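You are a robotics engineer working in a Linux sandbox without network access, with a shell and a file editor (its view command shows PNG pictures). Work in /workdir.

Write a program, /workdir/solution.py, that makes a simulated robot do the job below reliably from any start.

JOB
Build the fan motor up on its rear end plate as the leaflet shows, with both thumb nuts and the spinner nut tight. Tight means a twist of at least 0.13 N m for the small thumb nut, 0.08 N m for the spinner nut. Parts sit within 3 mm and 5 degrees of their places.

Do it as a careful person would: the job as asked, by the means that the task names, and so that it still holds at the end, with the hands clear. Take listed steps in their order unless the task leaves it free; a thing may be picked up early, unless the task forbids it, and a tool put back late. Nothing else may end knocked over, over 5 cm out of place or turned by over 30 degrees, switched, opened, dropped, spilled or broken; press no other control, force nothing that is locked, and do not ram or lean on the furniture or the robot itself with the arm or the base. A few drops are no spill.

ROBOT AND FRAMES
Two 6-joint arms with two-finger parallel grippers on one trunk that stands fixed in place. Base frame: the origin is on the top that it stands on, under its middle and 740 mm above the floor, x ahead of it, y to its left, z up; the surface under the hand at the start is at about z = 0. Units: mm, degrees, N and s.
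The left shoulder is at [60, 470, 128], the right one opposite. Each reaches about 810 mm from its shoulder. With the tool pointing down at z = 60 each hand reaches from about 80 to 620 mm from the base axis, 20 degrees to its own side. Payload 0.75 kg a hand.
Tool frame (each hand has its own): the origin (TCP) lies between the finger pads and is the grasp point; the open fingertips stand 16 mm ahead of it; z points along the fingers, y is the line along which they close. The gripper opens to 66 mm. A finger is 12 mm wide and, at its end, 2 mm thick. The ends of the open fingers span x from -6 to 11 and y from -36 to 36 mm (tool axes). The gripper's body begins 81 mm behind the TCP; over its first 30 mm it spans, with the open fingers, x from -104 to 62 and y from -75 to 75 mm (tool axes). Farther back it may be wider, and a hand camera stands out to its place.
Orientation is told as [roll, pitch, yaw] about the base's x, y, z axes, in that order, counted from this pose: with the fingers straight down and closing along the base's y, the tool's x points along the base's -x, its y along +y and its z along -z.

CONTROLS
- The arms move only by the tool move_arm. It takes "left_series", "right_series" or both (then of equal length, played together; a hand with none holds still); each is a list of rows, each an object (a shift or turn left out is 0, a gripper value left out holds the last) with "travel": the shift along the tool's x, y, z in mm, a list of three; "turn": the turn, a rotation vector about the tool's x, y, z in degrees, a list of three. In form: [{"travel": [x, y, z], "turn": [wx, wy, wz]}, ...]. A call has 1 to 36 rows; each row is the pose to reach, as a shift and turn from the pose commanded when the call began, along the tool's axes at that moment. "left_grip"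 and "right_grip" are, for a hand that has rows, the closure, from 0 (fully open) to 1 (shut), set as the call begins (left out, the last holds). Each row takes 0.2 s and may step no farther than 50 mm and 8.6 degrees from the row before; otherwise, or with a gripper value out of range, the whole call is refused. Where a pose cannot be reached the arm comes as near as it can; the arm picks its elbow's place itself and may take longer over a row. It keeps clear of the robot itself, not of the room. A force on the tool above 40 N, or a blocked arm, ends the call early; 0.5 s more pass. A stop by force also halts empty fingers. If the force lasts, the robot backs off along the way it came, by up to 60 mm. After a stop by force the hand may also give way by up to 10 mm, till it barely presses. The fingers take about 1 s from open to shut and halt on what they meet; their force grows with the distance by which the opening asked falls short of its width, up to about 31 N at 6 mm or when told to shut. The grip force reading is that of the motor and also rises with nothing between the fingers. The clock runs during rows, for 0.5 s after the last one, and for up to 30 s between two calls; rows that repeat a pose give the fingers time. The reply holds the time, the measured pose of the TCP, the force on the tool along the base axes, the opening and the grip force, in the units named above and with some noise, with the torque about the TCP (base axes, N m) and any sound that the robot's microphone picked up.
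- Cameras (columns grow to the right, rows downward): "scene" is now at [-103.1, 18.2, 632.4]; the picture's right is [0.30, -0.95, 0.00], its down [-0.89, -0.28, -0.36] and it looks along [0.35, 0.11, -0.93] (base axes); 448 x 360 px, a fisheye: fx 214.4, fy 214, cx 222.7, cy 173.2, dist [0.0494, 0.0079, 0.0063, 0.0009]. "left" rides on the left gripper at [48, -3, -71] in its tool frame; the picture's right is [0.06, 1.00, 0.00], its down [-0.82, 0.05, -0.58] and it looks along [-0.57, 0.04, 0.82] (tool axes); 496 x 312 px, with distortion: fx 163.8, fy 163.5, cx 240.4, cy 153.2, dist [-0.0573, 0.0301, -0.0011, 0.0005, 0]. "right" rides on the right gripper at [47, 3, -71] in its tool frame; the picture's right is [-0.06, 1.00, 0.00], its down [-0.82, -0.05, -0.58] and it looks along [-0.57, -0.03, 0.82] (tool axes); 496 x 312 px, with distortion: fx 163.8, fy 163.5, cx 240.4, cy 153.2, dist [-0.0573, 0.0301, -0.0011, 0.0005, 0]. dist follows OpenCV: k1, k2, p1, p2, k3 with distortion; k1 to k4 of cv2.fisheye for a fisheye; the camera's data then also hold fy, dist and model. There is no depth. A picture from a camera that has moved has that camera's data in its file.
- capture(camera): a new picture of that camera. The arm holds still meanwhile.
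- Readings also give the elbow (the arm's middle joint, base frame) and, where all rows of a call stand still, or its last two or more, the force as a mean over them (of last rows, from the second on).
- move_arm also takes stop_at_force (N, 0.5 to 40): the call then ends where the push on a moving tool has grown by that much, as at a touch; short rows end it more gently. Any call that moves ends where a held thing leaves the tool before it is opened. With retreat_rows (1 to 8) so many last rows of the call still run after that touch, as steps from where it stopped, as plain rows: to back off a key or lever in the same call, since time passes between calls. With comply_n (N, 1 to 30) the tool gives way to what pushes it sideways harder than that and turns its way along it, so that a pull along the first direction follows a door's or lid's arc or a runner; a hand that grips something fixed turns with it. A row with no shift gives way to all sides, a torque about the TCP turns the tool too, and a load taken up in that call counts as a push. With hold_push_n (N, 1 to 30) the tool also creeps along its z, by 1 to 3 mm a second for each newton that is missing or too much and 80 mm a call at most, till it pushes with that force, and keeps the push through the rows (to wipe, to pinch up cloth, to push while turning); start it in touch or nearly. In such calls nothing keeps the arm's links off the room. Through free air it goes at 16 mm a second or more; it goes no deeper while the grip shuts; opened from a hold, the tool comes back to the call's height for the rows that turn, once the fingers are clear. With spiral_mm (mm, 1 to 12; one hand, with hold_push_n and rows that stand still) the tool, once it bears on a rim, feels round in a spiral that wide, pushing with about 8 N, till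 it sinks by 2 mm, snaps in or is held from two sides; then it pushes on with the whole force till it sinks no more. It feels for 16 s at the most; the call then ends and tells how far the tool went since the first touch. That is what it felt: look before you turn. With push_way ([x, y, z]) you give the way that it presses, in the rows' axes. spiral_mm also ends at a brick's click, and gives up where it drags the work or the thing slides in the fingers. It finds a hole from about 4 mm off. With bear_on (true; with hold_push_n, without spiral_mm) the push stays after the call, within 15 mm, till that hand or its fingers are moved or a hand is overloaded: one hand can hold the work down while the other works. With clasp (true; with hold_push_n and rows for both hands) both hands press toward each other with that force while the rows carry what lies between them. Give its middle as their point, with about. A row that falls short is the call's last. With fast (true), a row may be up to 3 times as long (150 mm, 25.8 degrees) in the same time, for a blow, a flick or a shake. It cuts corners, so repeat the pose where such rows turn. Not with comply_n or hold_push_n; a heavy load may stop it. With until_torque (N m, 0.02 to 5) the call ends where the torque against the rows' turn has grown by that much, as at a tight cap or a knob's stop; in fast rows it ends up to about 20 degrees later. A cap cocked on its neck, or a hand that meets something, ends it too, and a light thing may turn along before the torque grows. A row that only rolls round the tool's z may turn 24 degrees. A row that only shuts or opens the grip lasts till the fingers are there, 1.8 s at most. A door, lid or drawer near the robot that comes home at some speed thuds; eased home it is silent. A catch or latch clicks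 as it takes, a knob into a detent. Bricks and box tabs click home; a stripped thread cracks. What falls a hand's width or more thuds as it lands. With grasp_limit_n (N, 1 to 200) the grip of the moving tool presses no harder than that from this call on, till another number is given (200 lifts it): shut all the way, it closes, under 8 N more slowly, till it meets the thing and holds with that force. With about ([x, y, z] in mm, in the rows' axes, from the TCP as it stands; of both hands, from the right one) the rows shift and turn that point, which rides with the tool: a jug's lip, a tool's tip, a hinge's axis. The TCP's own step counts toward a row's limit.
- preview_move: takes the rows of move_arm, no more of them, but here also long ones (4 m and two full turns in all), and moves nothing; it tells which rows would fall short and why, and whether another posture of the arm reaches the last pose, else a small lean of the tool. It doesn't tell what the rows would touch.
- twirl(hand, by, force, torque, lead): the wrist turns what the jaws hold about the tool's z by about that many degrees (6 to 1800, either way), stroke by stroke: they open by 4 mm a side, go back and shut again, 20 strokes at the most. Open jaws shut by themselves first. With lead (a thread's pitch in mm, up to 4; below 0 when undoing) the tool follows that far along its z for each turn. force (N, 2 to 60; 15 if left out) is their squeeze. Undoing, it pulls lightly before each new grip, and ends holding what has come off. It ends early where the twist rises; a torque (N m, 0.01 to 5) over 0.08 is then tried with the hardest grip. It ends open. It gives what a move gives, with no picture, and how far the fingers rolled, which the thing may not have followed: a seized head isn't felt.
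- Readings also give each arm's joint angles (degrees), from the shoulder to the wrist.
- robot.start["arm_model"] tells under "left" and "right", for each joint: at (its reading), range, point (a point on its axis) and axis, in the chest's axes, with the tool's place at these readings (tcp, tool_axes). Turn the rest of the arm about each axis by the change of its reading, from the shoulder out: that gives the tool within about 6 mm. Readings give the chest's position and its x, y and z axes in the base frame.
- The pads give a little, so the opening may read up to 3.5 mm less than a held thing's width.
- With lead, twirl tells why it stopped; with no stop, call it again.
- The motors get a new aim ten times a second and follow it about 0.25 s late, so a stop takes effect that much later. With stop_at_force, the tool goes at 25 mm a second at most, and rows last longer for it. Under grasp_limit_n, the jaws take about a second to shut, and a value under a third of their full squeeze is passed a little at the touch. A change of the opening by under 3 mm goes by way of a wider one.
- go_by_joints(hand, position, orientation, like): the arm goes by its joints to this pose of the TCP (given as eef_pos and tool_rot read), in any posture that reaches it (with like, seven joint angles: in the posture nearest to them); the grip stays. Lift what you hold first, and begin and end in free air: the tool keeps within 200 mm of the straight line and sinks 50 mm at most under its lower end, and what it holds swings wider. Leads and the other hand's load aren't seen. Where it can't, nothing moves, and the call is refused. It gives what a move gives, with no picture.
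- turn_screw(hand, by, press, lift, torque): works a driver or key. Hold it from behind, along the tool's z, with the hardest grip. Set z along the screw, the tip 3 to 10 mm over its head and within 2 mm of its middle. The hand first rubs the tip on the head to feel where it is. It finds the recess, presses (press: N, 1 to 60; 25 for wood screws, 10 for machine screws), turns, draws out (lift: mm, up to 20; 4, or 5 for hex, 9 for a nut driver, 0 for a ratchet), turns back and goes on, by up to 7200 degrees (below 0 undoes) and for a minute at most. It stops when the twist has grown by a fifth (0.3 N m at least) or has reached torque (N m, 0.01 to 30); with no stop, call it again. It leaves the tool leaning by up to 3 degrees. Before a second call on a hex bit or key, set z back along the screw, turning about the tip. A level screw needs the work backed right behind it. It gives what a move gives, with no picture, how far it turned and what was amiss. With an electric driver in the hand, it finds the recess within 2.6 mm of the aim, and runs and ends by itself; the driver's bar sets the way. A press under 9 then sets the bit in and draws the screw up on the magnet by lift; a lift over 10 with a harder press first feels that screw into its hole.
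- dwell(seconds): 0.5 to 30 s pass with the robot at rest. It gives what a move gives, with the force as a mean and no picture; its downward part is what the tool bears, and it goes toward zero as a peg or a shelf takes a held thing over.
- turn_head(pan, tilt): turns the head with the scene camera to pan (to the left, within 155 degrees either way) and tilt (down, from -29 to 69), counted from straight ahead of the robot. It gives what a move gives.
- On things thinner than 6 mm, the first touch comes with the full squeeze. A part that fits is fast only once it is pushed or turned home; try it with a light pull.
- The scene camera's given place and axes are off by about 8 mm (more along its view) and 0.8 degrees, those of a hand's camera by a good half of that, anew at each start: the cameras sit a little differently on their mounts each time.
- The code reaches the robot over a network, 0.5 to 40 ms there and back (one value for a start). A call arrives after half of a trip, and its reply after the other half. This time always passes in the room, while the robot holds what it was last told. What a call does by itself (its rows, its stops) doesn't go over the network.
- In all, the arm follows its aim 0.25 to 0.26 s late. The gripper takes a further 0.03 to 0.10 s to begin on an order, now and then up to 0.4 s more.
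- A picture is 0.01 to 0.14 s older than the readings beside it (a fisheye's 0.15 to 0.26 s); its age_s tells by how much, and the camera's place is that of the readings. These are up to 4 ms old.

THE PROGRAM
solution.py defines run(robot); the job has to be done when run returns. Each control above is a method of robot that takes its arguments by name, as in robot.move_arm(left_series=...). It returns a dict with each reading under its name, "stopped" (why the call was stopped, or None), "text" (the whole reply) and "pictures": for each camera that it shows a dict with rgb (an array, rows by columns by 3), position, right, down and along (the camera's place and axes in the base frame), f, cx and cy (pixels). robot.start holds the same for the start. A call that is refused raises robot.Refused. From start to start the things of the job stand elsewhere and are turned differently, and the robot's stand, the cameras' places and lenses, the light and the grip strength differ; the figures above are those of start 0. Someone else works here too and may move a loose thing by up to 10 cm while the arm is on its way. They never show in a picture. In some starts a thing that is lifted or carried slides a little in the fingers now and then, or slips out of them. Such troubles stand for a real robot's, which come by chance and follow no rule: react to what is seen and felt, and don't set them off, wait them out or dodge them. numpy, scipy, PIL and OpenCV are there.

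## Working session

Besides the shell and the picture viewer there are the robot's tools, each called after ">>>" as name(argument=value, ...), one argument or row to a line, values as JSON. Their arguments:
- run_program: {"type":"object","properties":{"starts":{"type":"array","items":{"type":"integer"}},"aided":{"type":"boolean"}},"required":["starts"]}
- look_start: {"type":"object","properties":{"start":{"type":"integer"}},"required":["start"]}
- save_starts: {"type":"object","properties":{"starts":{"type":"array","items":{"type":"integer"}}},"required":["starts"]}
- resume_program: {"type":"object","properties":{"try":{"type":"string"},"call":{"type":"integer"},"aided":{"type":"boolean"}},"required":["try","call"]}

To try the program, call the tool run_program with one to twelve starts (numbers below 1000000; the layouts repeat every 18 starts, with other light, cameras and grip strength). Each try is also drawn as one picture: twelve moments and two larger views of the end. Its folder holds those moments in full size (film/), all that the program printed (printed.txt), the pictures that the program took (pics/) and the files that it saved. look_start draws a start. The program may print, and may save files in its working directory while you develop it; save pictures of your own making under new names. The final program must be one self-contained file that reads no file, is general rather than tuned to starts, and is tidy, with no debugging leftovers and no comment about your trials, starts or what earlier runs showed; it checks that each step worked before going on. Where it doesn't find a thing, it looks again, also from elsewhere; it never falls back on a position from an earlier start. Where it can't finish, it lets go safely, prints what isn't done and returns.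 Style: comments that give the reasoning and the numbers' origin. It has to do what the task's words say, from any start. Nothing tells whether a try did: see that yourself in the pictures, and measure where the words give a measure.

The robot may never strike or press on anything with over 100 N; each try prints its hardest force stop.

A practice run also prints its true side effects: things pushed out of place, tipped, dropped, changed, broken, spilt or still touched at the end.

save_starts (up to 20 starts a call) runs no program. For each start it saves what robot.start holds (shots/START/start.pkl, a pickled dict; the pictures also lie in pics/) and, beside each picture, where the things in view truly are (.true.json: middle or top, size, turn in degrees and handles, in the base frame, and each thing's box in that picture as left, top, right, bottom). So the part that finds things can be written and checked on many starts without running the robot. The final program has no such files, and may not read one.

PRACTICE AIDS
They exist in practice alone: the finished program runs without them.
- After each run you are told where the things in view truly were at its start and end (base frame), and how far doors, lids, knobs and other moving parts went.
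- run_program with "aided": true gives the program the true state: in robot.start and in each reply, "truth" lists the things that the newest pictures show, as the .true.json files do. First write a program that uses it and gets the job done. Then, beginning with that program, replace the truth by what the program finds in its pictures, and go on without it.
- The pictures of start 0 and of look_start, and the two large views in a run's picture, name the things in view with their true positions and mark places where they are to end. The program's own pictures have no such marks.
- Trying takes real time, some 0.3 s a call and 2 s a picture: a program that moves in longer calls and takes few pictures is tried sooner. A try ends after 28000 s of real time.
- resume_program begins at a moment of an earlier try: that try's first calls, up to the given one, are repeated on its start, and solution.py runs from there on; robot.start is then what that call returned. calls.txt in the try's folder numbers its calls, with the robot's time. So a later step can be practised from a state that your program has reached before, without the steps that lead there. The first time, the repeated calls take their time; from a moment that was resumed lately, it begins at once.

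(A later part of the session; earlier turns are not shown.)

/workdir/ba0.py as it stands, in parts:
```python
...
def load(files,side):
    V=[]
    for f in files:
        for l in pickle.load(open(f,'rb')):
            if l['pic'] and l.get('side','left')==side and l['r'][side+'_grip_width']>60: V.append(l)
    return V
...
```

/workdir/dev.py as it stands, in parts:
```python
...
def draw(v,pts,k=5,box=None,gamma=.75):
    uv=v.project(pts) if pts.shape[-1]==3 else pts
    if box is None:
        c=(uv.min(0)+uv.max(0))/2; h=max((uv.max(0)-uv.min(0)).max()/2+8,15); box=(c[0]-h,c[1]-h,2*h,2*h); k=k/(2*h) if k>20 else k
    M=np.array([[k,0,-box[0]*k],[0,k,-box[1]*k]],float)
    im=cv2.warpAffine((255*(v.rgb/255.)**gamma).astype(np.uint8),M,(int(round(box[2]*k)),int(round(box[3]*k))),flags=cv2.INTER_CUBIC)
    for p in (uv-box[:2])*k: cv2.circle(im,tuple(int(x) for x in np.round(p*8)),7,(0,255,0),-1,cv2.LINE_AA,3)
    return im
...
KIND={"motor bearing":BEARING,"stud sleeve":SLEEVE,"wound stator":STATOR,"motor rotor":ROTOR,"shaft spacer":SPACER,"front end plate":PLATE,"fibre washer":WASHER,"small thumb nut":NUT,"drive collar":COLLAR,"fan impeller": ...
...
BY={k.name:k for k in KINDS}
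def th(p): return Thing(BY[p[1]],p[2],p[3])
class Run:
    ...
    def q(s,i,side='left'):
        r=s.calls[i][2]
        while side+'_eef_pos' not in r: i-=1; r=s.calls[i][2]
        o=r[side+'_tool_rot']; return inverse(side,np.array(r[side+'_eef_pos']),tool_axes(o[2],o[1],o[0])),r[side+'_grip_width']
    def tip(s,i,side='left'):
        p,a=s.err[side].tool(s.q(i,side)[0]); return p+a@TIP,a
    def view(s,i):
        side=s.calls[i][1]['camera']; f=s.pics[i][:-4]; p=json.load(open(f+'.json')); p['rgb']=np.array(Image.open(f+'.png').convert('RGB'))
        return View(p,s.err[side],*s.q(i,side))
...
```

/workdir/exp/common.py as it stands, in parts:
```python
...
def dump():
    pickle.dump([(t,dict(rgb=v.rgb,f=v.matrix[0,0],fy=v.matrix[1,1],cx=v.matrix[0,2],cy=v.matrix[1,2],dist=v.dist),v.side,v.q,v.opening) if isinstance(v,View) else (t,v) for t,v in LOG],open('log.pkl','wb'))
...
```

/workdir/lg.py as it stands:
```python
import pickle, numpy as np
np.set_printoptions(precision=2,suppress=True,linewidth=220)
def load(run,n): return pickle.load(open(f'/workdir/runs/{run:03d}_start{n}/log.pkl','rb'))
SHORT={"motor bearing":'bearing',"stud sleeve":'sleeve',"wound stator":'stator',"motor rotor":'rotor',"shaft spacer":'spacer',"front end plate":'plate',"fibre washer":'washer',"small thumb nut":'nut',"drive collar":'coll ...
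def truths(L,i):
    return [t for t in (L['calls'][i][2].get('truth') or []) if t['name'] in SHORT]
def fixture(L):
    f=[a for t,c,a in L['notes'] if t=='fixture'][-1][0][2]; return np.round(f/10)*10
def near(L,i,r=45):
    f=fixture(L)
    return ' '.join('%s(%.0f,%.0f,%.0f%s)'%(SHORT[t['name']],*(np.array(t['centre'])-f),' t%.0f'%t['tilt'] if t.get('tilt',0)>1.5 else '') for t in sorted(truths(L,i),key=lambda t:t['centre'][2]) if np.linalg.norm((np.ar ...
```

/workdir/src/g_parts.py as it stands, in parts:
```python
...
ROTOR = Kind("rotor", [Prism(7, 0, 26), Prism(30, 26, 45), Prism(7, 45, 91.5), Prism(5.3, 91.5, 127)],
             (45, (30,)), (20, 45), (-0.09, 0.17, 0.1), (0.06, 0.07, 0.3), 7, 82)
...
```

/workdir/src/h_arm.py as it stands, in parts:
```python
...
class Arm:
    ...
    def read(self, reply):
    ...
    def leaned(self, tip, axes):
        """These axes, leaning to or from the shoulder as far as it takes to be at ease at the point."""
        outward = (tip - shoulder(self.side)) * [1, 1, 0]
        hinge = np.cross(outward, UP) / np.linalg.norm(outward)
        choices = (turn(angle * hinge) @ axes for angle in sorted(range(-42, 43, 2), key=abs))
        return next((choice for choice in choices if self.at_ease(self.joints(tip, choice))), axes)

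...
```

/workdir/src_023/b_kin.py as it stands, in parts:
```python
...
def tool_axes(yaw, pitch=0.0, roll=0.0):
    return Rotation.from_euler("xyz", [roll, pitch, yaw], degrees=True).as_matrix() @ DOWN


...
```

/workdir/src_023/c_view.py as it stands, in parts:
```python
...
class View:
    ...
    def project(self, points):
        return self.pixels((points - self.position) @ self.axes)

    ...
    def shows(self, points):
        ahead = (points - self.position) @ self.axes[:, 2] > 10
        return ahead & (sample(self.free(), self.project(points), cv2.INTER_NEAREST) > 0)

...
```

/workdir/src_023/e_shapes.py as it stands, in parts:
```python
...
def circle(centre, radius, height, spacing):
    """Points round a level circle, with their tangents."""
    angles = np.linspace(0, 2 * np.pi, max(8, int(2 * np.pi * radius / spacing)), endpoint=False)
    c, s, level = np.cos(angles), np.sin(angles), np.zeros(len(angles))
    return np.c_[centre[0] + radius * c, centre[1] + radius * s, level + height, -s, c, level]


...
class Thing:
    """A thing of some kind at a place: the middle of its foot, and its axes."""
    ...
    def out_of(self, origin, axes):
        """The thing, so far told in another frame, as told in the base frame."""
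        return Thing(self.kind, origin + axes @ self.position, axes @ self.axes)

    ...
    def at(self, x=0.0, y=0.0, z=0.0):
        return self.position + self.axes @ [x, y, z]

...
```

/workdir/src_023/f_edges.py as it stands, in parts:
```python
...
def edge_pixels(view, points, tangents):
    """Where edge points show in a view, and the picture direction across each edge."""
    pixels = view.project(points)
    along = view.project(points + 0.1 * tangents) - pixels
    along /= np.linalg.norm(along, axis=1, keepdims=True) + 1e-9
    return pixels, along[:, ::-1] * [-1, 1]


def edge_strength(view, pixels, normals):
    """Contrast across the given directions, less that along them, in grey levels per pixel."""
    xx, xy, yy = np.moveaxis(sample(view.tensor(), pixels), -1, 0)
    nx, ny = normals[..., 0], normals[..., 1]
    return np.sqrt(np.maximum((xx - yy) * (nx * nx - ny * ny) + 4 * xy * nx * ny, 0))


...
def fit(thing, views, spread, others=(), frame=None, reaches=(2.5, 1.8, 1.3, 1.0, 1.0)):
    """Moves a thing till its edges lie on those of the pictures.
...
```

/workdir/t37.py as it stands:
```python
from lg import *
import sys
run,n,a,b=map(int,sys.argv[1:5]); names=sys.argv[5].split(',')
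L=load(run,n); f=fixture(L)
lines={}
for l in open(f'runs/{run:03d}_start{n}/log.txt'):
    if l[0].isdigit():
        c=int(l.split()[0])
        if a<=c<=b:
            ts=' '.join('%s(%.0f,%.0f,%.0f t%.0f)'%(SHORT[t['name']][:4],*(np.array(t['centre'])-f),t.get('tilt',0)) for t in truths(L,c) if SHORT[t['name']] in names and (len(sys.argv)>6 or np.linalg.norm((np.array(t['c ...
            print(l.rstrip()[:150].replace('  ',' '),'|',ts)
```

View /tmp/a.png

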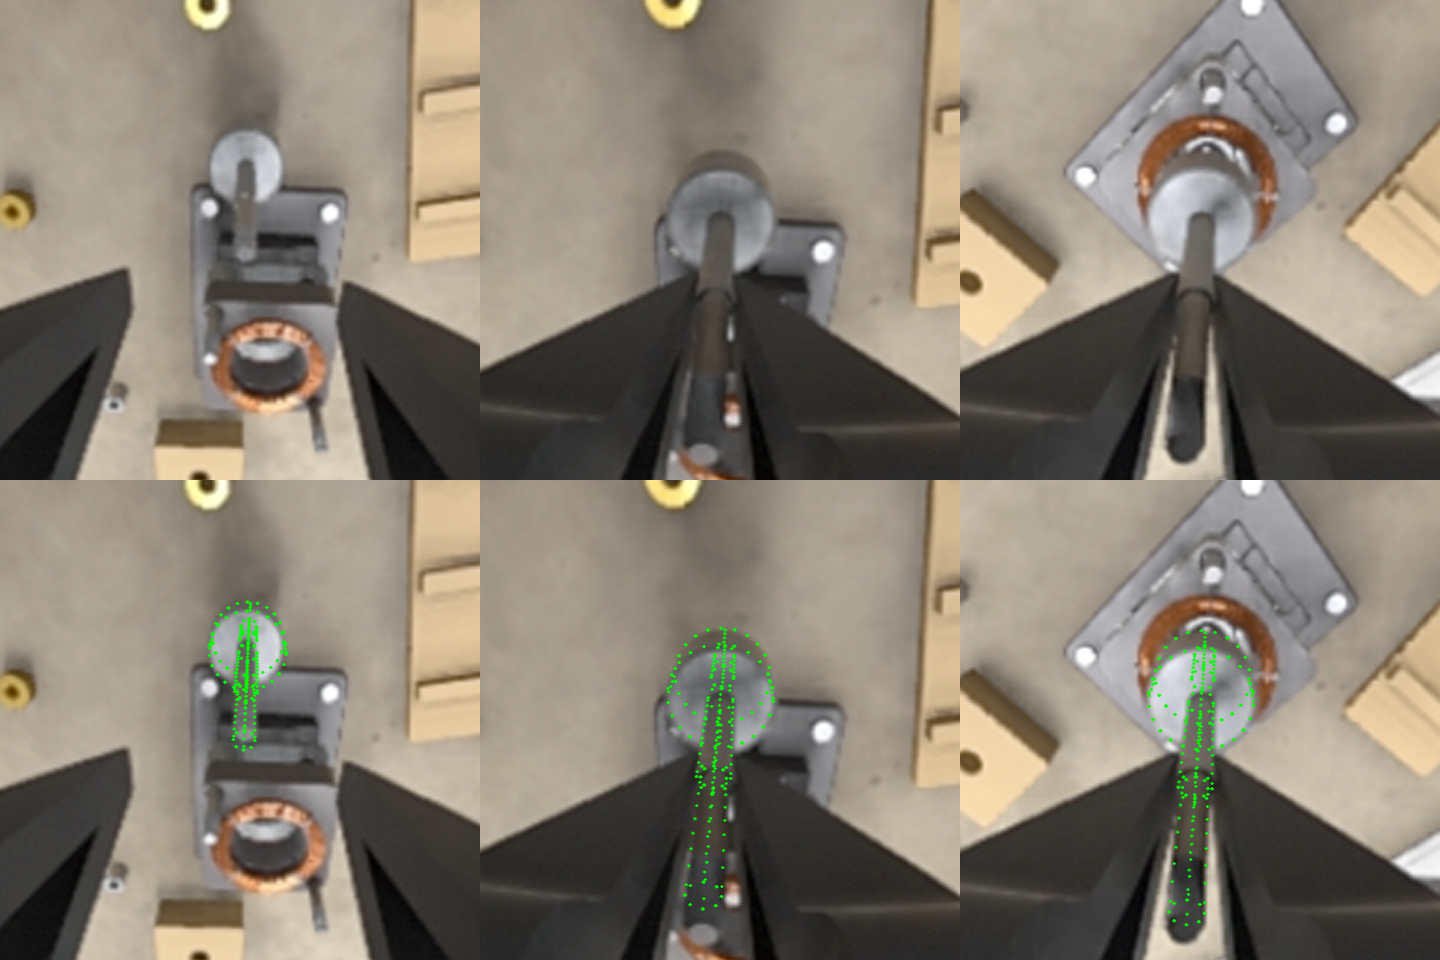

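```bash
cd /workdir && python t37.py 29 5 1118 1200 collar,rotor all | cut -c1-200 | head -32; echo; python t37.py 29 5 879 960 nut,washer | cut -c1-200 | head -24; echo;  python t37.py 29 11 1195 1240 spinner,rotor | cut -c1-200 | head -20
```

```text
1118 1549s inspect thumb nut [-0.1  0.56 0.01] 0.90 0.62 0.76 1.76 | roto(0,0,55 t0) coll(-163,-194,-25 t0)
1118 1549s STEP blue collar | roto(0,0,55 t0) coll(-163,-194,-25 t0)
1118 1549s pick collar(148.5 -114.5 0.0) left yaw -105 lean 0 room 40.0 merit 10.0 open 34 | roto(0,0,55 t0) coll(-163,-194,-25 t0)
1122 1556s seen collar(148.7 -116.2 0.1) [ 0.14 -1.69 0.12] 0.66 0.90 1.23 | roto(0,0,55 t0) coll(-163,-194,-25 t0)
1130 1569s shut [-2.44 -0.46 -0.72] 0.10 26.00 | roto(0,0,55 t0) coll(-114,-167,-25 t0)
1132 1570s TROUBLE the fingers did not close on the blue collar as they should | roto(0,0,55 t0) coll(-114,-167,-25 t0)
1153 1604s found [ 148.53 -114.5   0. ] impeller(403.7 -111.4 0.0):0.68 spinner(272.5 -123.7 0.0):0.84 collar(197.5 -87.7 0.0):0.82 | roto(0,0,55 t0) coll(-114,-167,-25 t0)
1153 1604s pick collar(197.5 -87.7 0.0) left yaw -90 lean 0 room 38.4 merit 10.0 open 34 | roto(0,0,55 t0) coll(-114,-167,-25 t0)
1158 1615s seen collar(198.0 -89.0 0.1) [ 0.47 -1.37 0.13] 0.66 0.86 1.34 | roto(0,0,55 t0) coll(-114,-167,-25 t0)
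1166 1628s shut [-2.42 0.09 -1.17] 16.50 33.10 | roto(0,0,55 t0) coll(-116,-167,-25 t0)
1168 1630s held collar(-0.1 0.0 0.6) [-0.01 0.26 -0. ] 0.92 16.50 | roto(0,0,55 t0) coll(-116,-167,-6 t0)
1170 1634s held collar(-0.1 0.3 0.6) [-0.  0.05 0.05] 0.75 16.50 | roto(0,0,55 t0) coll(2,3,141 t1)
1170 1634s post [-0.  -0.21 -0. ] 0.58 [ 0.24 0.41 -0. ] | roto(0,0,55 t0) coll(2,3,141 t1)
1175 1644s over [ 0.42 -0.03 1.31] [0. 0.] | roto(0,0,55 t0) coll(-1,1,128 t0)
1178 1645s low 38.28 [ 0.24 -0.18] | roto(0,0,54 t0) coll(-1,1,122 t1)
1180 1649s over [ 0.03 0.1 -1.09] [-0.25 0.25] | roto(0,0,55 t0) coll(-1,1,124 t0)
1183 1651s low 38.36 [-0.21 -0.21] | roto(0,0,54 t1) coll(-1,1,122 t1)
1185 1655s over [0.41 0.28 0.94] [0. 1.] | roto(0,0,55 t0) coll(-1,2,126 t0)
1188 1656s low 38.19 [0.96 0.29] | roto(0,0,55 t0) coll(0,1,122 t0)
1193 1666s over [-0.44 -0.14 -1.8 ] [-1.  0.75] | roto(0,0,55 t0) coll(-2,1,124 t0)
1196 1667s low 38.27 [-1.03 -0.04] | roto(0,0,54 t0) coll(-2,1,122 t1)
1198 1669s held collar(-0.1 0.3 0.7) [-0.01 -0.05 0.05] 0.78 16.50 | roto(0,0,55 t0) coll(-3,1,137 t0)
1198 1669s post [-0.  0.07 -0. ] 0.71 [ 0.28 0.45 -0. ] | roto(0,0,55 t0) coll(-3,1,137 t0)
1199 1671s over [ 0.02 -0.31 0.36] [-0.25 1.75] | roto(0,0,55 t0) coll(-1,2,127 t0)

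879 1174s inspect thumb nut [0.11 0.6 1.63] 0.57 0.66 0.69 2.56 | wash(-23,23,58 t0) nut(23,-23,66 t0)
879 1174s STEP thumb nut | wash(-23,23,58 t0) nut(23,-23,66 t0)
879 1174s pick nut(311.4 229.9 0.0) left yaw -45 lean 0 room 36.8 merit 10.1 open 32 | wash(-23,23,58 t0) nut(23,-23,66 t0)
883 1178s seen nut(311.0 229.3 -0.2) [-0.41 -0.67 -0.18] 0.58 0.66 0.82 | 
892 1193s shut [-0.62 0.49 0.39] 15.90 32.70 | 
894 1195s held nut(-3.3 0.0 6.4) [-0.16 0.22 0.01] 0.54 15.90 | 
896 1199s held nut(-3.4 0.2 6.4) [ 0.4 -0.33 7.41] 0.38 15.90 | wash(-23,23,58 t0) nut(-24,22,89 t0)
896 1199s post [0.  0.32 0. ] 0.08 [ 0.36 0.53 -0.01] | wash(-23,23,58 t0) nut(-24,22,89 t0)
897 1201s over [-0.33 0.6 -0.11] [0. 0.] | wash(-23,23,58 t0) nut(-23,24,87 t0)
901 1203s low -4.94 [-1.05 0.92] | wash(-23,23,58 t0) nut(-24,24,75 t0)
904 1206s tug 6.20 [-0.40 -0.30 -3.70] | wash(-23,23,58 t0) nut(-23,26,80 t1)
908 1214s over [ 0.23 -0.55 1.35] [ 0.25 -0.25] | wash(-23,23,58 t0) nut(-22,22,89 t2)
912 1216s low -3.36 [ 0.35 -0.99] | wash(-23,23,58 t0) nut(-22,22,76 t2)
915 1219s tug 6.20 [-0.10 0.50 -3.20] | wash(-23,23,58 t0) nut(-22,25,80 t1)
917 1223s over [-0.18 0.16 -0.36] [0.5 0.25] | wash(-23,23,58 t0) nut(-22,23,87 t0)
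921 1225s low -4.06 [-0.83 1.55] | wash(-23,23,58 t0) nut(-23,25,76 t0)
924 1228s tug 5.11 [-0.80 1.10 -3.20] | wash(-23,23,58 t0) nut(-23,23,79 t1)
930 1240s over [ 0.46 -0.36 0.15] [0.5 0. ] | wash(-23,23,58 t0) nut(-21,23,88 t1)
934 1242s low -4.66 [ 1.43 -1.42] | wash(-23,23,58 t0) nut(-21,21,75 t1)
937 1245s tug 4.70 [-0.10 0.10 -2.30] | wash(-23,23,58 t0) nut(-22,21,80 t1)
940 1250s held nut(-3.0 -0.1 13.8) [-0.33 0.  -0. ] 0.34 15.70 | wash(-23,23,58 t0) nut(-24,22,97 t1)
940 1250s post [ 0.  -0.69 -0. ] 0.25 [ 0.36 0.53 -0.01] | wash(-23,23,58 t0) nut(-24,22,97 t1)
941 1252s over [-0.22 -0.16 0.27] [0.5 0.25] | wash(-23,23,58 t0) nut(-22,23,88 t1)
945 1254s low -4.44 [-0.2  0.73] | wash(-23,23,58 t0) nut(-23,24,75 t1)

1196 1702s held spinner(-4.7 0.0 -0.1 t0.6) [0.25 0.74 0.13] 0.60 23.00 | roto(-10,0,55 t0)
1198 1708s held spinner(-4.5 0.7 0.1 t1.2) [ 0.48 -0.19 0.06] 0.45 22.90 | roto(-10,0,55 t0) spin(-10,-2,142 t1)
1198 1708s post [0. 0. 0.] 0.00 [-0.07 -0.07 -0. ] | roto(-10,0,55 t0) spin(-10,-2,142 t1)
1201 1714s over [-0.41 0.18 -0.05] [0. 0.] | roto(-10,0,55 t0) spin(-9,0,131 t1)
1204 1716s low 2.46 [-0.18 0.13] | roto(-10,0,54 t1) spin(-9,0,129 t1)
1205 1718s over [-0.19 -0.42 -0.38] [ 0.25 -0.25] | roto(-10,0,55 t0) spin(-9,-1,131 t2)
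1208 1719s low 2.96 [ 0.26 -0.17] | roto(-10,0,54 t1) spin(-8,-1,129 t1)
1212 1727s over [0.43 0.28 0.55] [-0.5 0. ] | roto(-10,0,55 t0) spin(-8,0,132 t2)
1215 1728s low 3.27 [-0.14 0.89] | roto(-9,0,54 t1) spin(-9,0,129 t1)
1217 1732s over [-0.03 0.44 -0.42] [-0.25 -1.25] | roto(-10,0,55 t1) spin(-9,-1,131 t2)
1220 1734s low 3.78 [-0.47 0.41] | roto(-10,0,54 t1) spin(-9,0,129 t1)
1222 1735s held spinner(-4.0 0.5 0.1 t1.7) [ 1.21 -0.07 0.05] 0.39 22.90 | roto(-10,0,55 t0) spin(-10,-1,138 t2)
1222 1735s post [0. 0. 0.] 0.00 [-0.07 -0.07 -0. ] | roto(-10,0,55 t0) spin(-10,-1,138 t2)
1223 1737s over [-0.43 -0.2  0.93] [ 0.25 -1.5 ] | roto(-10,0,55 t0) spin(-8,-2,130 t2)
1225 1738s low 5.05 [ 0.3 -2.77] | roto(-10,0,54 t1) spin(-7,-4,130 t3)
1230 1748s over [-0.6 -0.55 -1.19] [ 1.5 -0.25] | roto(-10,0,55 t0) spin(-6,-1,131 t2)
1233 1749s low 4.97 [ 1.5 -2.76] | roto(-10,0,55 t1) spin(-6,-3,130 t3)
1235 1753s over [0.09 0.07 0.99] [1.75 0. ] | roto(-10,0,55 t0) spin(-5,-1,134 t2)
1238 1755s low 4.86 [ 2.53 -1.77] | roto(-10,0,54 t1) spin(-5,-2,130 t3)
```

```bash
cd /workdir && python t37.py 29 11 1156 1196 spinner all | cut -c1-200; python t37.py 29 5 1199 1256 collar | grep low | cut -c1-100;  python t37.py 29 2 1109 1114 impeller all | cut -c1-200; sed -n 1,158p src/e_shapes.py
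```

```text
1156 1632s inspect impeller [ 0.61 -0.51 0.37] 0.57 0.59 0.63 3.24 | spin(-21,-230,-18 t0)
1156 1632s STEP spinner nut | spin(-21,-230,-18 t0)
1156 1632s pick spinner(257.5 -202.3 0.0) right yaw 75 lean 0 room 40.0 merit 6.0 open 40 | spin(-21,-230,-18 t0)
1161 1643s seen spinner(257.8 -202.2 0.0) [0.38 0.18 0.05] 0.64 0.75 1.13 | spin(-21,-230,-18 t0)
1168 1654s shut [-0.56 -1.06 -1.3 ] 22.70 32.30 | spin(-20,-230,-18 t0)
1170 1656s held spinner(-1.2 0.0 2.2) [-0.24 -0.77 -0.01] 0.66 22.70 | spin(-20,-229,5 t0)
1170 1656s set down spinner(150.0 -70.0 0.0) | spin(-20,-229,5 t0)
1172 1662s held spinner(-1.4 -0.8 2.2) [ 0.07 -0.16 0.03] 0.59 22.70 | spin(-131,-98,0 t0)
1177 1668s down spinner(150.3 -68.3 0.6) | spin(-129,-97,-18 t1)
1179 1670s pick spinner(150.3 -68.3 0.0) left yaw -105 lean 0 room 25.8 merit 9.6 open 40 | spin(-129,-97,-18 t0)
1185 1686s seen spinner(152.2 -71.1 -0.1) [ 1.91 -2.79 -0.12] 0.70 0.82 0.77 | spin(-129,-97,-18 t0)
1194 1701s shut [ 0.02 2.3 -3.53] 23.00 33.30 | spin(-130,-97,-18 t0)
1196 1702s held spinner(-4.7 0.0 -0.1 t0.6) [0.25 0.74 0.13] 0.60 23.00 | spin(-130,-97,2 t0)
1202 1672s low 38.13 [0.46 0.21] | coll(-1,1,122 t1)
1209 1682s low 38.03 [0.18 0.48] | coll(-1,1,122 t1)
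1214 1687s low 38.23 [ 0.34 -3.73] | coll(-1,-3,122 t1)
1222 1698s low 38.04 [-0.39 1.51] | coll(-1,2,122 t0)
1232 1711s low 38.21 [ 0.65 -2.92] | coll(0,-2,122 t1)
1240 1722s low 38.20 [-0.89 -2.56] | coll(-2,-2,122 t1)
1247 1731s low 38.20 [ 3.49 -3.12] | coll(3,-2,123 t1)
1255 1742s low 38.10 [-0.52 -0.39] | coll(-1,0,122 t1)
1109 1561s inspect blue collar [ 1.13 0.43 -0.16] 0.42 0.77 0.70 1.10 | impe(105,-168,-19 t0)
1109 1561s STEP impeller | impe(105,-168,-19 t0)
1109 1561s pick impeller(413.3 -133.9 0.0) left yaw 105 lean 32 room 3.2 merit -6.8 open 44 | impe(105,-168,-19 t0)
1112 1568s TROUBLE the left hand fell short of its pose | impe(105,-168,-19 t0)
1112 1568s pick impeller(413.3 -133.9 0.0) left yaw 105 lean 32 room 3.2 merit -6.8 open 44 | impe(105,-168,-19 t0)


# -------------------------------------------------------------------- shapes

def circle(centre, radius, height, spacing):
    """Points round a level circle, with their tangents."""
    angles = np.linspace(0, 2 * np.pi, max(8, int(2 * np.pi * radius / spacing)), endpoint=False)
    c, s, level = np.cos(angles), np.sin(angles), np.zeros(len(angles))
    return np.c_[centre[0] + radius * c, centre[1] + radius * s, level + height, -s, c, level]


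def line(a, b, spacing):
    """Points along a straight line, with their tangents."""
    a, b = np.array(a, float), np.array(b, float)
    length = np.linalg.norm(b - a)
    count = max(1, int(length / spacing))
    return np.c_[a + (b - a) * (np.arange(count)[:, None] + 0.5) / count, np.tile((b - a) / length, (count, 1))]


class Solid:
    """A convex body, bounded by planes, with upright round holes (x, y, diameter) through it."""

    def __init__(self, normals, offsets, holes=()):
        self.normals, self.offsets, self.holes = normals, offsets, holes

    def blocks(self, eye, points):
        """Which points this body hides from the eye. It counts 0.4 mm smaller, so that its own surface shows."""
        ways = points - eye
        room, rate = self.offsets - 0.4 - self.normals @ eye, ways @ self.normals.T
        with np.errstate(divide="ignore", invalid="ignore"):
            crossing = room / rate
        enter = np.where(rate < 0, crossing, 0).max(1).clip(0, 1)
        leave = np.where(rate >= 0, crossing, 1).min(1).clip(0, 1)
        blocked = enter < leave
        for *centre, diameter in self.holes:
            off = [np.linalg.norm(eye[:2] + t[:, None] * ways[:, :2] - centre, axis=1) for t in (enter, leave)]
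            blocked &= np.maximum(*off) > diameter / 2 + 0.4
        return blocked

    def edges(self, eye, spacing):
        return []

    def frame(self):
        """Edges and side lines, as seen from far off."""
        return self.edges(np.array([1e3, 0, 0]), 4.0) + self.edges(np.array([0, 1e3, 0]), 4.0)


def hull(points):
    planes = np.unique(ConvexHull(points).equations.round(4), axis=0)
    return planes[:, :3], -planes[:, 3]


class Prism(Solid):
    """An upright cylinder, or, given a corner radius, a rounded box. Rings are circles that show on its top."""

    def __init__(self, width, bottom, top, at=(0, 0), holes=(), rings=(), corner=None, length=None):
        self.bottom, self.top, self.at, self.rings = bottom, top, np.array(at, float), rings
        self.corner = width / 2 if corner is None else corner
        self.flats = np.array([width, length or width]) / 2 - self.corner
        sides = circle((0, 0), 1, 0, 2 * np.pi / 24.5)[:, :3]
        offsets = abs(sides[:, :2]) @ self.flats + self.corner + sides[:, :2] @ self.at
        super().__init__(np.vstack([sides, UP, -UP]), np.r_[offsets, top, -bottom], holes)

    def edges(self, eye, spacing):
        found = [circle(self.at, ring / 2, self.top, spacing) for ring in self.rings]
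        for height in (self.top, self.bottom):
            rim = circle(self.at, self.corner, height, spacing)
            rim[:, :2] += np.sign(rim[:, :2] - self.at + 1e-6) * self.flats
            found += [rim] + [circle(hole, hole[2] / 2, height, spacing) for hole in self.holes]
            if self.flats.any():
                (x, y), r = self.flats, self.corner
                shift = np.r_[self.at, height]
                found += [line(shift + [s * (x + r), -y, 0], shift + [s * (x + r), y, 0], spacing) for s in (-1, 1)]
                found += [line(shift + [-x, s * (y + r), 0], shift + [x, s * (y + r), 0], spacing) for s in (-1, 1)]
        away = eye[:2] - self.at
        distance = np.linalg.norm(away)
        if not self.flats.any() and distance > self.corner:
            # The outline of a cylinder's side: where the lines of sight graze it.
            steep = np.hypot(distance, eye[2] - self.top) / distance
            for sign in (-1, 1):
                angle = np.arctan2(away[1], away[0]) + sign * np.arccos(self.corner / distance)
                x, y = self.at + self.corner * np.array([np.cos(angle), np.sin(angle)])
                found.append(line((x, y, self.bottom), (x, y, self.top), spacing * steep))
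        return found


class Blades(Prism):
    """The disc that fan blades sweep: it hides things and is in the way, but has no edges to be seen."""

    def edges(self, eye, spacing):
        return []

    def frame(self):
        return [circle(self.at, self.corner * part, z, 4.0) for part in (1, 0.75, 0.5) for z in (self.bottom, self.top)]


class Dome(Solid):
    """The upper half of an upright spheroid."""

    def __init__(self, width, bottom, top):
        self.top = top
        self.radii, self.centre = np.array([width / 2, width / 2, top - bottom]), bottom * UP
        rings = [circle((0, 0), np.cos(tilt), np.sin(tilt), 0.4)[:, :3] for tilt in (0, 0.4, 0.8, 1.2)]
        super().__init__(*hull(np.vstack(rings + [UP]) * self.radii + self.centre))

    def edges(self, eye, spacing):
        # Scaled to a unit ball, its outline is the circle where the lines of sight graze it.
        eye = (eye - self.centre) / self.radii
        distance = np.linalg.norm(eye)
        axes = Rotation.align_vectors(eye, UP)[0].as_matrix()
        outline = circle((0, 0), np.sqrt(1 - distance**-2), 1 / distance, spacing / self.radii[0])
        points, tangents = outline[:, :3] @ axes.T, outline[:, 3:] @ axes.T
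        return [np.c_[points * self.radii + self.centre, tangents * self.radii / self.radii[0]][points[:, 2] > 0]]


class Thing:
    """A thing of some kind at a place: the middle of its foot, and its axes."""

    def __init__(self, kind, position, axes=None):
        self.kind, self.shape, self.position = kind, kind.shape, np.array(position, float)
        self.axes = np.eye(3) if axes is None else axes

    def within(self, origin, axes):
        """The thing as told in another frame."""
        return Thing(self.kind, (self.position - origin) @ axes, axes.T @ self.axes)

    def out_of(self, origin, axes):
        """The thing, so far told in another frame, as told in the base frame."""
        return Thing(self.kind, origin + axes @ self.position, axes @ self.axes)

    def cloud(self):
        """Points on its surface, about 5 mm apart."""
        return np.vstack([edge for solid in self.shape for edge in solid.frame()])[:, :3] @ self.axes.T + self.position

    def at(self, x=0.0, y=0.0, z=0.0):
        return self.position + self.axes @ [x, y, z]

    def yaw(self):
        return np.degrees(np.arctan2(self.axes[1, 0], self.axes[0, 0]))

    def tilt(self):
        return np.degrees(np.arccos(np.clip(self.axes[2, 2], -1, 1)))

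    def hides(self, eye, points):
        eye, points = (eye - self.position) @ self.axes, (points - self.position) @ self.axes
        return np.any([solid.blocks(eye, points) for solid in self.shape], axis=0)

    def edges(self, view, others=()):
        """The points of its edges that a view shows, about 1.5 pixels apart, with their tangents."""
        eye = (view.position - self.position) @ self.axes
        spacing = 1.5 * np.linalg.norm(eye) / view.matrix[0, 0]
        found = np.vstack([edge for solid in self.shape for edge in solid.edges(eye, spacing)])
        points, tangents = found[:, :3] @ self.axes.T + self.position, found[:, 3:] @ self.axes.T
        shown = view.shows(points)
        for thing in (self, *others):
            if shown.any():
                shown[shown] = ~thing.hides(view.position, points[shown])
        return points[shown], tangents[shown]
```

```bash
cd /workdir && ls runs | tr '\n' ' ' | tail -c 700; cat > t39.py <<'E'
exec(open('dev.py').read())
import re
D=[]
for d in sorted(glob.glob('runs/02[6-9]_start*')):
    run,n=map(int,re.findall(r'\d+',d))
    try: R=Run(run,n)
    except Exception as e: print(d,e); continue
    if not R.pics: continue
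    side='left'; first=None
    for t,c,a in R.notes:
        if t=='pick': side=a[1]; first=None; k=0
        if t=='held' and R.calls[c][0]=='capture' and c in R.pics:
            held=th(a[0]); first=first or held; tip,ax=R.tip(c,side); kind=held.kind
            name=[k_ for k_,v in KIND.items() if v is kind][0]
            foot=held.out_of(tip,ax)
            ts=[t_ for t_ in truths(R.L,c) if t_['name']==name and np.linalg.norm(np.array(t_['centre'][:2])-foot.position[:2])<12 and abs(t_['centre'][2]-kind.height/2-foot.position[2])<30]
            if not ts: continue
            t_=min(ts,key=lambda t_:np.linalg.norm(np.array(t_['centre'])-foot.at(z=kind.height/2)))
            true=(np.array(t_['centre'])-first.out_of(tip,ax).at(z=kind.height/2))
            D.append(dict(run=run,n=n,c=c,k=k,side=side,kind=kind.name,first=(first.position,first.axes),held=(held.position,held.axes),change=a[1],merit=a[2],true=true@ax,tilt=t_.get('tilt',0),opening=a[3])); k+=1
pickle.dump(D,open('exp/heldset.pkl','wb'))
print(len(D))
for kn in BY:
    S=[d for d in D if d['kind']==kn]
    if not S: continue
    est=np.array([d['held'][0][2]+d['change'][2]-d['first'][0][2] for d in S]); tr=np.array([d['true'][2] for d in S])
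    print(kn,len(S),'true slide median %.1f'%np.median(tr),'|',' '.join('%d/%d:%d e%.0f t%.0f'%(d['run'],d['n'],d['c'],e,t) for d,e,t in zip(S,est,tr-np.median(tr)) if (abs(e)>3 or abs(t)>3.5) and (abs(d['change'][2])>3 or d['k']<2)))
E
python t39.py
```

```text
rt1 021_start0 021_start1 021_start10 021_start12 021_start13 021_start14 021_start16 021_start17 021_start2 021_start4 021_start6 021_start9 022_start1 023_start0 023_start11 023_start14 023_start15 023_start16 023_start2 023_start3 023_start5 023_start6 023_start7 023_start8 023_start9 024_start19 024_start22 024_start25 024_start27 025_start11 025_start15 025_start2 025_start22 025_start3 025_start6 026_start0 026_start14 026_start2 026_start6 026_start7 026_start9 027_start0 027_start10 027_start12 027_start2 027_start3 027_start5 028_start1 028_start13 028_start17 028_start2 028_start3 028_start4 029_start11 029_start12 029_start17 029_start2 029_start3 029_start5 029_start6 029_start8 1040
stator 64 true slide median -0.8 | 27/10:271 e3 t3 27/12:245 e0 t5 29/12:297 e1 t6 29/17:309 e3 t-5 29/8:222 e5 t5
impeller 87 true slide median -0.1 | 26/2:1198 e-2 t-5 27/2:767 e-0 t-4 28/2:1215 e-0 t-4 29/2:1128 e-0 t-6
rotor 84 true slide median 0.1 | 26/6:393 e0 t21 26/6:395 e0 t23 28/13:340 e7 t-0 28/13:342 e7 t-0 28/4:308 e4 t1 29/17:383 e6 t2 29/8:263 e10 t-0 29/8:265 e10 t1 29/8:346 e16 t2
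front end plate 84 true slide median 0.3 | 
spinner nut 91 true slide median 0.1 | 29/11:1320 e5 t5
bearing 104 true slide median 0.0 | 
blue collar 66 true slide median -0.5 | 27/0:644 e3 t2
red spacer 51 true slide median -0.0 | 29/5:336 e3 t0
thumb nut 113 true slide median -0.0 | 29/11:853 e-0 t4 29/11:896 e5 t3 29/5:896 e7 t-0
washer 69 true slide median 0.3 | 
sleeve 227 true slide median 0.1 | 27/12:460 e0 t4 28/3:472 e4 t0 29/12:509 e0 t5 29/5:207 e4 t0 29/5:441 e4 t-0
```

```bash
cd /workdir && cat > t40.py <<'E'
exec(open('dev.py').read())
D=[d for d in pickle.load(open('exp/heldset.pkl','rb')) if d['kind']=='rotor']
RR={}; S=[]
for d in D:
    R=RR.setdefault((d['run'],d['n']),None) or Run(d['run'],d['n']); RR[d['run'],d['n']]=R
    v=R.view(d['c']); tip,ax=R.tip(d['c'],d['side'])
    S.append((d,v.rgb,R.q(d['c'],d['side']),R.err[d['side']].values,{k:x for k,x in v.picture.items()} if hasattr(v,'picture') else None))
pickle.dump(S,open('/tmp/rotorset.pkl','wb'))
ims=[]
for d in D[::7][:12]:
    R=RR[d['run'],d['n']]; v=R.view(d['c']); tip,ax=R.tip(d['c'],d['side'])
    h=Thing(ROTOR,*d['first']).out_of(tip,ax)
    pts=np.vstack([circle((0,0),r,z,1.2)[:,:3] for r,z in [(2.65,127),(3.5,91.5),(15,45)]])@h.axes.T+h.position
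    c=v.project(h.at(z=90)[None])[0]
    ims.append(draw(v,pts[::2],4.5,(c[0]-28,c[1]-62,56,170)))
Image.fromarray(np.vstack([np.hstack(ims[:6]),np.hstack(ims[6:])])).save('/tmp/a.png')
print([(d['run'],d['n'],d['c']) for d in D[::7][:12]])
E
python t40.py; sed -n 1,97p src/c_view.py
```

```text
[(26, 0, 347), (26, 14, 373), (26, 6, 424), (26, 9, 221), (27, 0, 367), (27, 2, 397), (27, 5, 329), (28, 17, 344), (28, 4, 308), (29, 12, 391), (29, 3, 277), (29, 6, 363)]


# ------------------------------------------------------------------ pictures

# The two edges of a finger that bound it in its hand's picture, each from the tip to 35 mm above it,
# counted from the middle of the fingertip's pad.
NEAR_EDGE = np.array([[4.95, 0.8, 0.0], [11.7, 17.06, -35.1]])
FAR_EDGE = np.array([[-5.0, 0.0, 0.0], [-17.85, 3.6, -35.1]])


def finger_outline(side, opening):
    """Points round one finger, in the tool frame, as its hand's camera sees it."""
    bulge = np.linspace(NEAR_EDGE[1] + [2, 60, 0], NEAR_EDGE[1] + [0.5, -1, 0], 8)
    near = np.linspace(NEAR_EDGE.mean(0), NEAR_EDGE[0], 4)
    far = np.linspace(FAR_EDGE[0], FAR_EDGE[0] + 2.3 * (FAR_EDGE[1] - FAR_EDGE[0]), 12)
    return (np.vstack([bulge, near, NEAR_EDGE[0] * [1, 0, 1], far]) + [0, opening / 2, 0]) * [1, side, 1] + TIP


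class View:
    """A picture of a hand camera, with the joint readings and the opening at that moment."""

    def __init__(self, picture, errors, q, opening):
        self.picture, self.rgb = picture, picture["rgb"]
        self.matrix = np.array([[picture["f"], 0, picture["cx"]], [0, picture["fy"], picture["cy"]], [0, 0, 1.0]])
        self.dist = np.array(picture["dist"], float)
        self.side, self.q, self.opening = errors.side, q, opening
        self._free = self._table = self._tensor = None
        self.place(errors)

    def place(self, errors):
        self.position, self.axes = errors.camera(self.q)
        self.tool_position, self.tool_axes = errors.tool(self.q)
        self._free = None

    def pixels(self, local):
        """Pixels of points in the camera's frame; those far out of view come to lie off the picture."""
        depth = np.maximum(local[..., 2], 1e-3)
        x, y = np.clip(local[..., 0] / depth, -2, 2), np.clip(local[..., 1] / depth, -2, 2)
        k1, k2, p1, p2 = self.dist[:4]
        r = x * x + y * y
        gain = 1 + k1 * r + k2 * r * r
        u = x * gain + 2 * p1 * x * y + p2 * (r + 2 * x * x)
        v = y * gain + 2 * p2 * x * y + p1 * (r + 2 * y * y)
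        return np.stack([u * self.matrix[0, 0] + self.matrix[0, 2], v * self.matrix[1, 1] + self.matrix[1, 2]], -1)

    def project(self, points):
        return self.pixels((points - self.position) @ self.axes)

    def local_rays(self, pixels):
        flat = cv2.undistortPoints(np.float64(pixels).reshape(-1, 1, 2), self.matrix, self.dist).reshape(-1, 2)
        rays = np.c_[flat, np.ones(len(flat))]
        return rays / np.linalg.norm(rays, axis=1, keepdims=True)

    def on_level(self, pixels, height):
        rays = self.local_rays(pixels) @ self.axes.T
        return self.position + rays * ((height - self.position[2]) / rays[:, 2])[:, None]

    def free(self):
        """Mask of the picture's part that the fingers leave free."""
        if self._free is None:
            mask = np.full(self.rgb.shape[:2], 255, np.uint8)
            for side in (-1, 1):
                outline = self.project(self.tool_position + finger_outline(side, self.opening) @ self.tool_axes.T)
                corner = [mask.shape[1] * (side + 1) / 2, mask.shape[0]]
                cv2.fillPoly(mask, [np.int32(np.round(np.vstack([outline, corner])))], 0)
            self._free = cv2.erode(mask, np.ones((5, 5), np.uint8), borderValue=0)
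        return self._free

    def shows(self, points):
        ahead = (points - self.position) @ self.axes[:, 2] > 10
        return ahead & (sample(self.free(), self.project(points), cv2.INTER_NEAREST) > 0)

    def table_colour(self):
        """The table's colour in this picture, which tells the light and the camera's cast."""
        if self._table is None:
            spots = np.array([(x, y, 0.0) for x in range(40, 460, 10) for y in range(-280, 540, 10)])
            order = np.argsort(np.linalg.norm(spots - self.position, axis=1) + 1e4 * ~self.shows(spots))
            self._table = np.median(sample(self.rgb, self.project(spots[order[:500]])), axis=0)
        return self._table

    def tensor(self):
        """Colour gradient products (xx, xy, yy): an edge shows in them whichever side is brighter."""
        if self._tensor is None:
            image = cv2.GaussianBlur(np.float32(self.rgb), (0, 0), 0.6)
            gx = cv2.Scharr(image, -1, 1, 0, scale=1 / 32)
            gy = cv2.Scharr(image, -1, 0, 1, scale=1 / 32)
            self._tensor = np.dstack([(gx * gx).mean(2), (gx * gy).mean(2), (gy * gy).mean(2)])
        return self._tensor


def sample(image, pixels, how=cv2.INTER_LINEAR):
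    """The image at an array of pixels (last axis: column, row); zero off the picture."""
    flat = np.float32(pixels).reshape(-1, 2)
    padded = np.zeros((len(flat) // 1024 + 1, 1024, 2), np.float32)
    padded.reshape(-1, 2)[:len(flat)] = flat
    values = cv2.remap(image, padded, None, how).reshape(-1, *image.shape[2:])
    return values[:len(flat)].reshape(*pixels.shape[:-1], *image.shape[2:])
```

View /tmp/a.png

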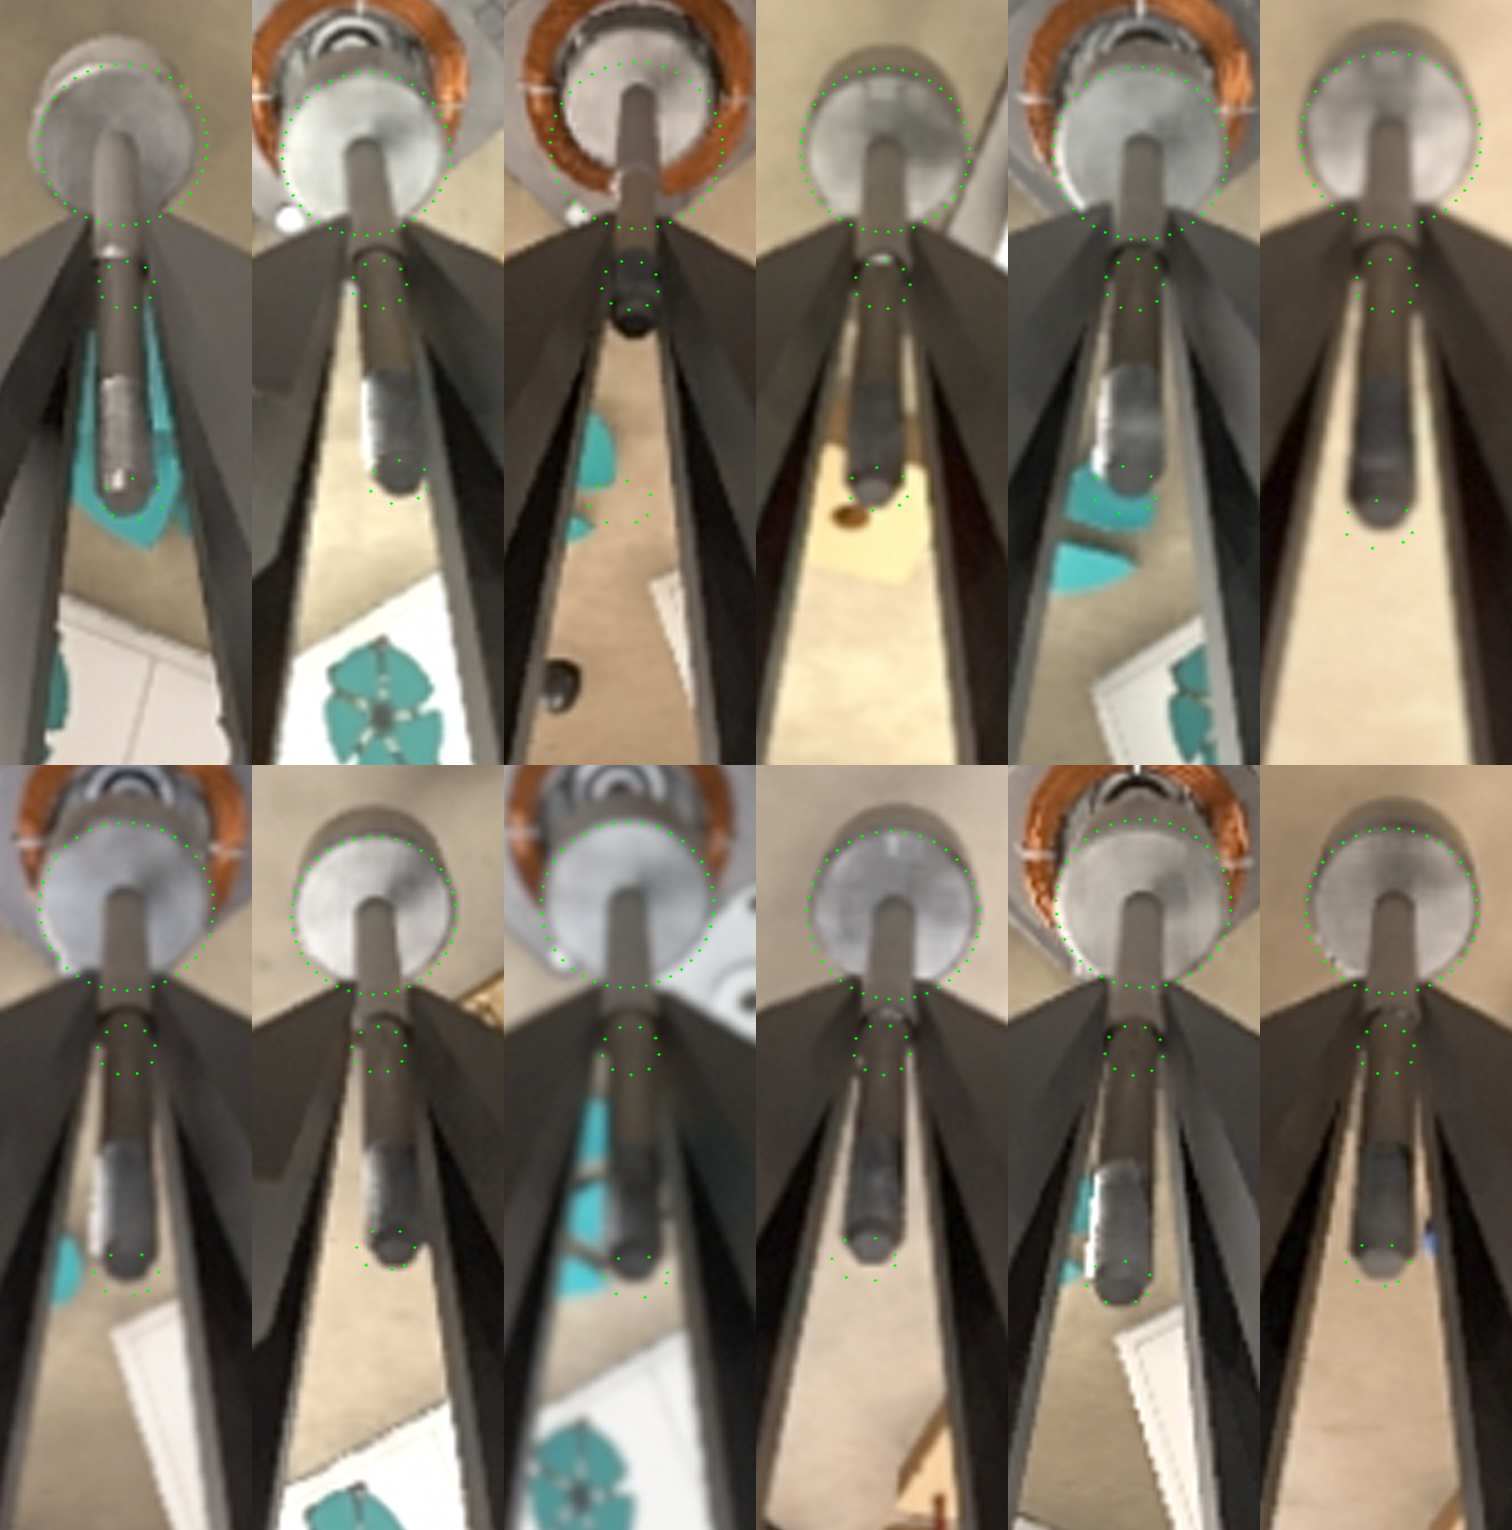

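```bash
cd /workdir && cat > t41.py <<'E'
exec(open('dev.py').read())
D=[d for d in pickle.load(open('exp/heldset.pkl','rb')) if d['kind']=='rotor' and abs(d['true'][2])<3 and d['k']<2]
RR={}; V=[]
for d in D:
    R=RR.setdefault((d['run'],d['n']),None) or Run(d['run'],d['n']); RR[d['run'],d['n']]=R
    v=R.view(d['c']); tip,ax=R.tip(d['c'],d['side'])
    h=Thing(ROTOR,*d['first']).out_of(tip,ax); h.position[2]-=np.clip(d['true'][2],-1,1)*0
    h=fit(h,[v],[0.6,0.5,0.05,0.3,0.3,0],frame=ax)[0]
    V.append((v,h))
def score(r,z,half):
    out=[]
    for v,h in V:
        c=circle((0,0),r,z,r/6); p=c[:,:3]@h.axes.T+h.position; t=c[:,3:]@h.axes.T
        away=(p-h.at(z=z))@v.tool_axes[:,0]/r
        keep=v.shows(p)&((away*half>0.3) if half else True)
        s=edge_strength(v,*edge_pixels(v,p[keep],t[keep])) if keep.any() else np.zeros(1)
        out.append((s/(s+6)).mean())
    return np.mean(out)
for name,rs,zs,half in [('core top',(14,14.5,15,15.5),range(39,50),0),('core bottom',(14,14.5,15),range(18,31),1),('shoulder',(3,3.5),range(84,94),1),('band',(2.6,3),range(106,118),1),('end far',(1.5,2,2.5,3),range(120,130),-1),('root',(3.5,),range(39,50),1)]:
    print(name,list(zs))
    for r in rs: print(' ',r,np.array([score(r,z,half) for z in zs]))
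E
python t41.py
```

```text
core top [39, 40, 41, 42, 43, 44, 45, 46, 47, 48, 49]
  14 [0.52 0.55 0.57 0.59 0.59 0.59 0.59 0.59 0.57 0.56 0.53]
  14.5 [0.52 0.54 0.56 0.57 0.58 0.58 0.58 0.59 0.59 0.58 0.56]
  15 [0.51 0.52 0.53 0.54 0.55 0.56 0.57 0.57 0.57 0.56 0.55]
  15.5 [0.49 0.5  0.5  0.51 0.52 0.53 0.53 0.53 0.52 0.51 0.49]
core bottom [18, 19, 20, 21, 22, 23, 24, 25, 26, 27, 28, 29, 30]
  14 [0.57 0.57 0.57 0.57 0.57 0.56 0.55 0.53 0.51 0.49 0.46 0.44 0.42]
  14.5 [0.55 0.56 0.57 0.58 0.59 0.59 0.58 0.58 0.57 0.56 0.54 0.52 0.49]
  15 [0.48 0.5  0.53 0.54 0.56 0.57 0.58 0.59 0.59 0.59 0.58 0.57 0.56]
shoulder [84, 85, 86, 87, 88, 89, 90, 91, 92, 93]
  3 [0.27 0.37 0.46 0.47 0.43 0.32 0.25 0.22 0.16 0.09]
  3.5 [0.18 0.26 0.36 0.46 0.48 0.43 0.32 0.24 0.22 0.15]
band [106, 107, 108, 109, 110, 111, 112, 113, 114, 115, 116, 117]
  2.6 [0.12 0.13 0.14 0.15 0.16 0.19 0.22 0.27 0.3  0.26 0.18 0.18]
  3 [0.08 0.09 0.11 0.12 0.13 0.14 0.17 0.21 0.26 0.26 0.2  0.16]
end far [120, 121, 122, 123, 124, 125, 126, 127, 128, 129]
  1.5 [0.14 0.15 0.2  0.24 0.23 0.31 0.37 0.54 0.59 0.43]
  2 [0.17 0.19 0.22 0.25 0.3  0.39 0.5  0.62 0.54 0.29]
  2.5 [0.2  0.23 0.26 0.31 0.38 0.49 0.6  0.57 0.42 0.2 ]
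  3 [0.21 0.24 0.27 0.34 0.45 0.55 0.58 0.48 0.25 0.19]
root [39, 40, 41, 42, 43, 44, 45, 46, 47, 48, 49]
  3.5 [0.39 0.47 0.54 0.61 0.65 0.66 0.64 0.6  0.53 0.45 0.38]
```

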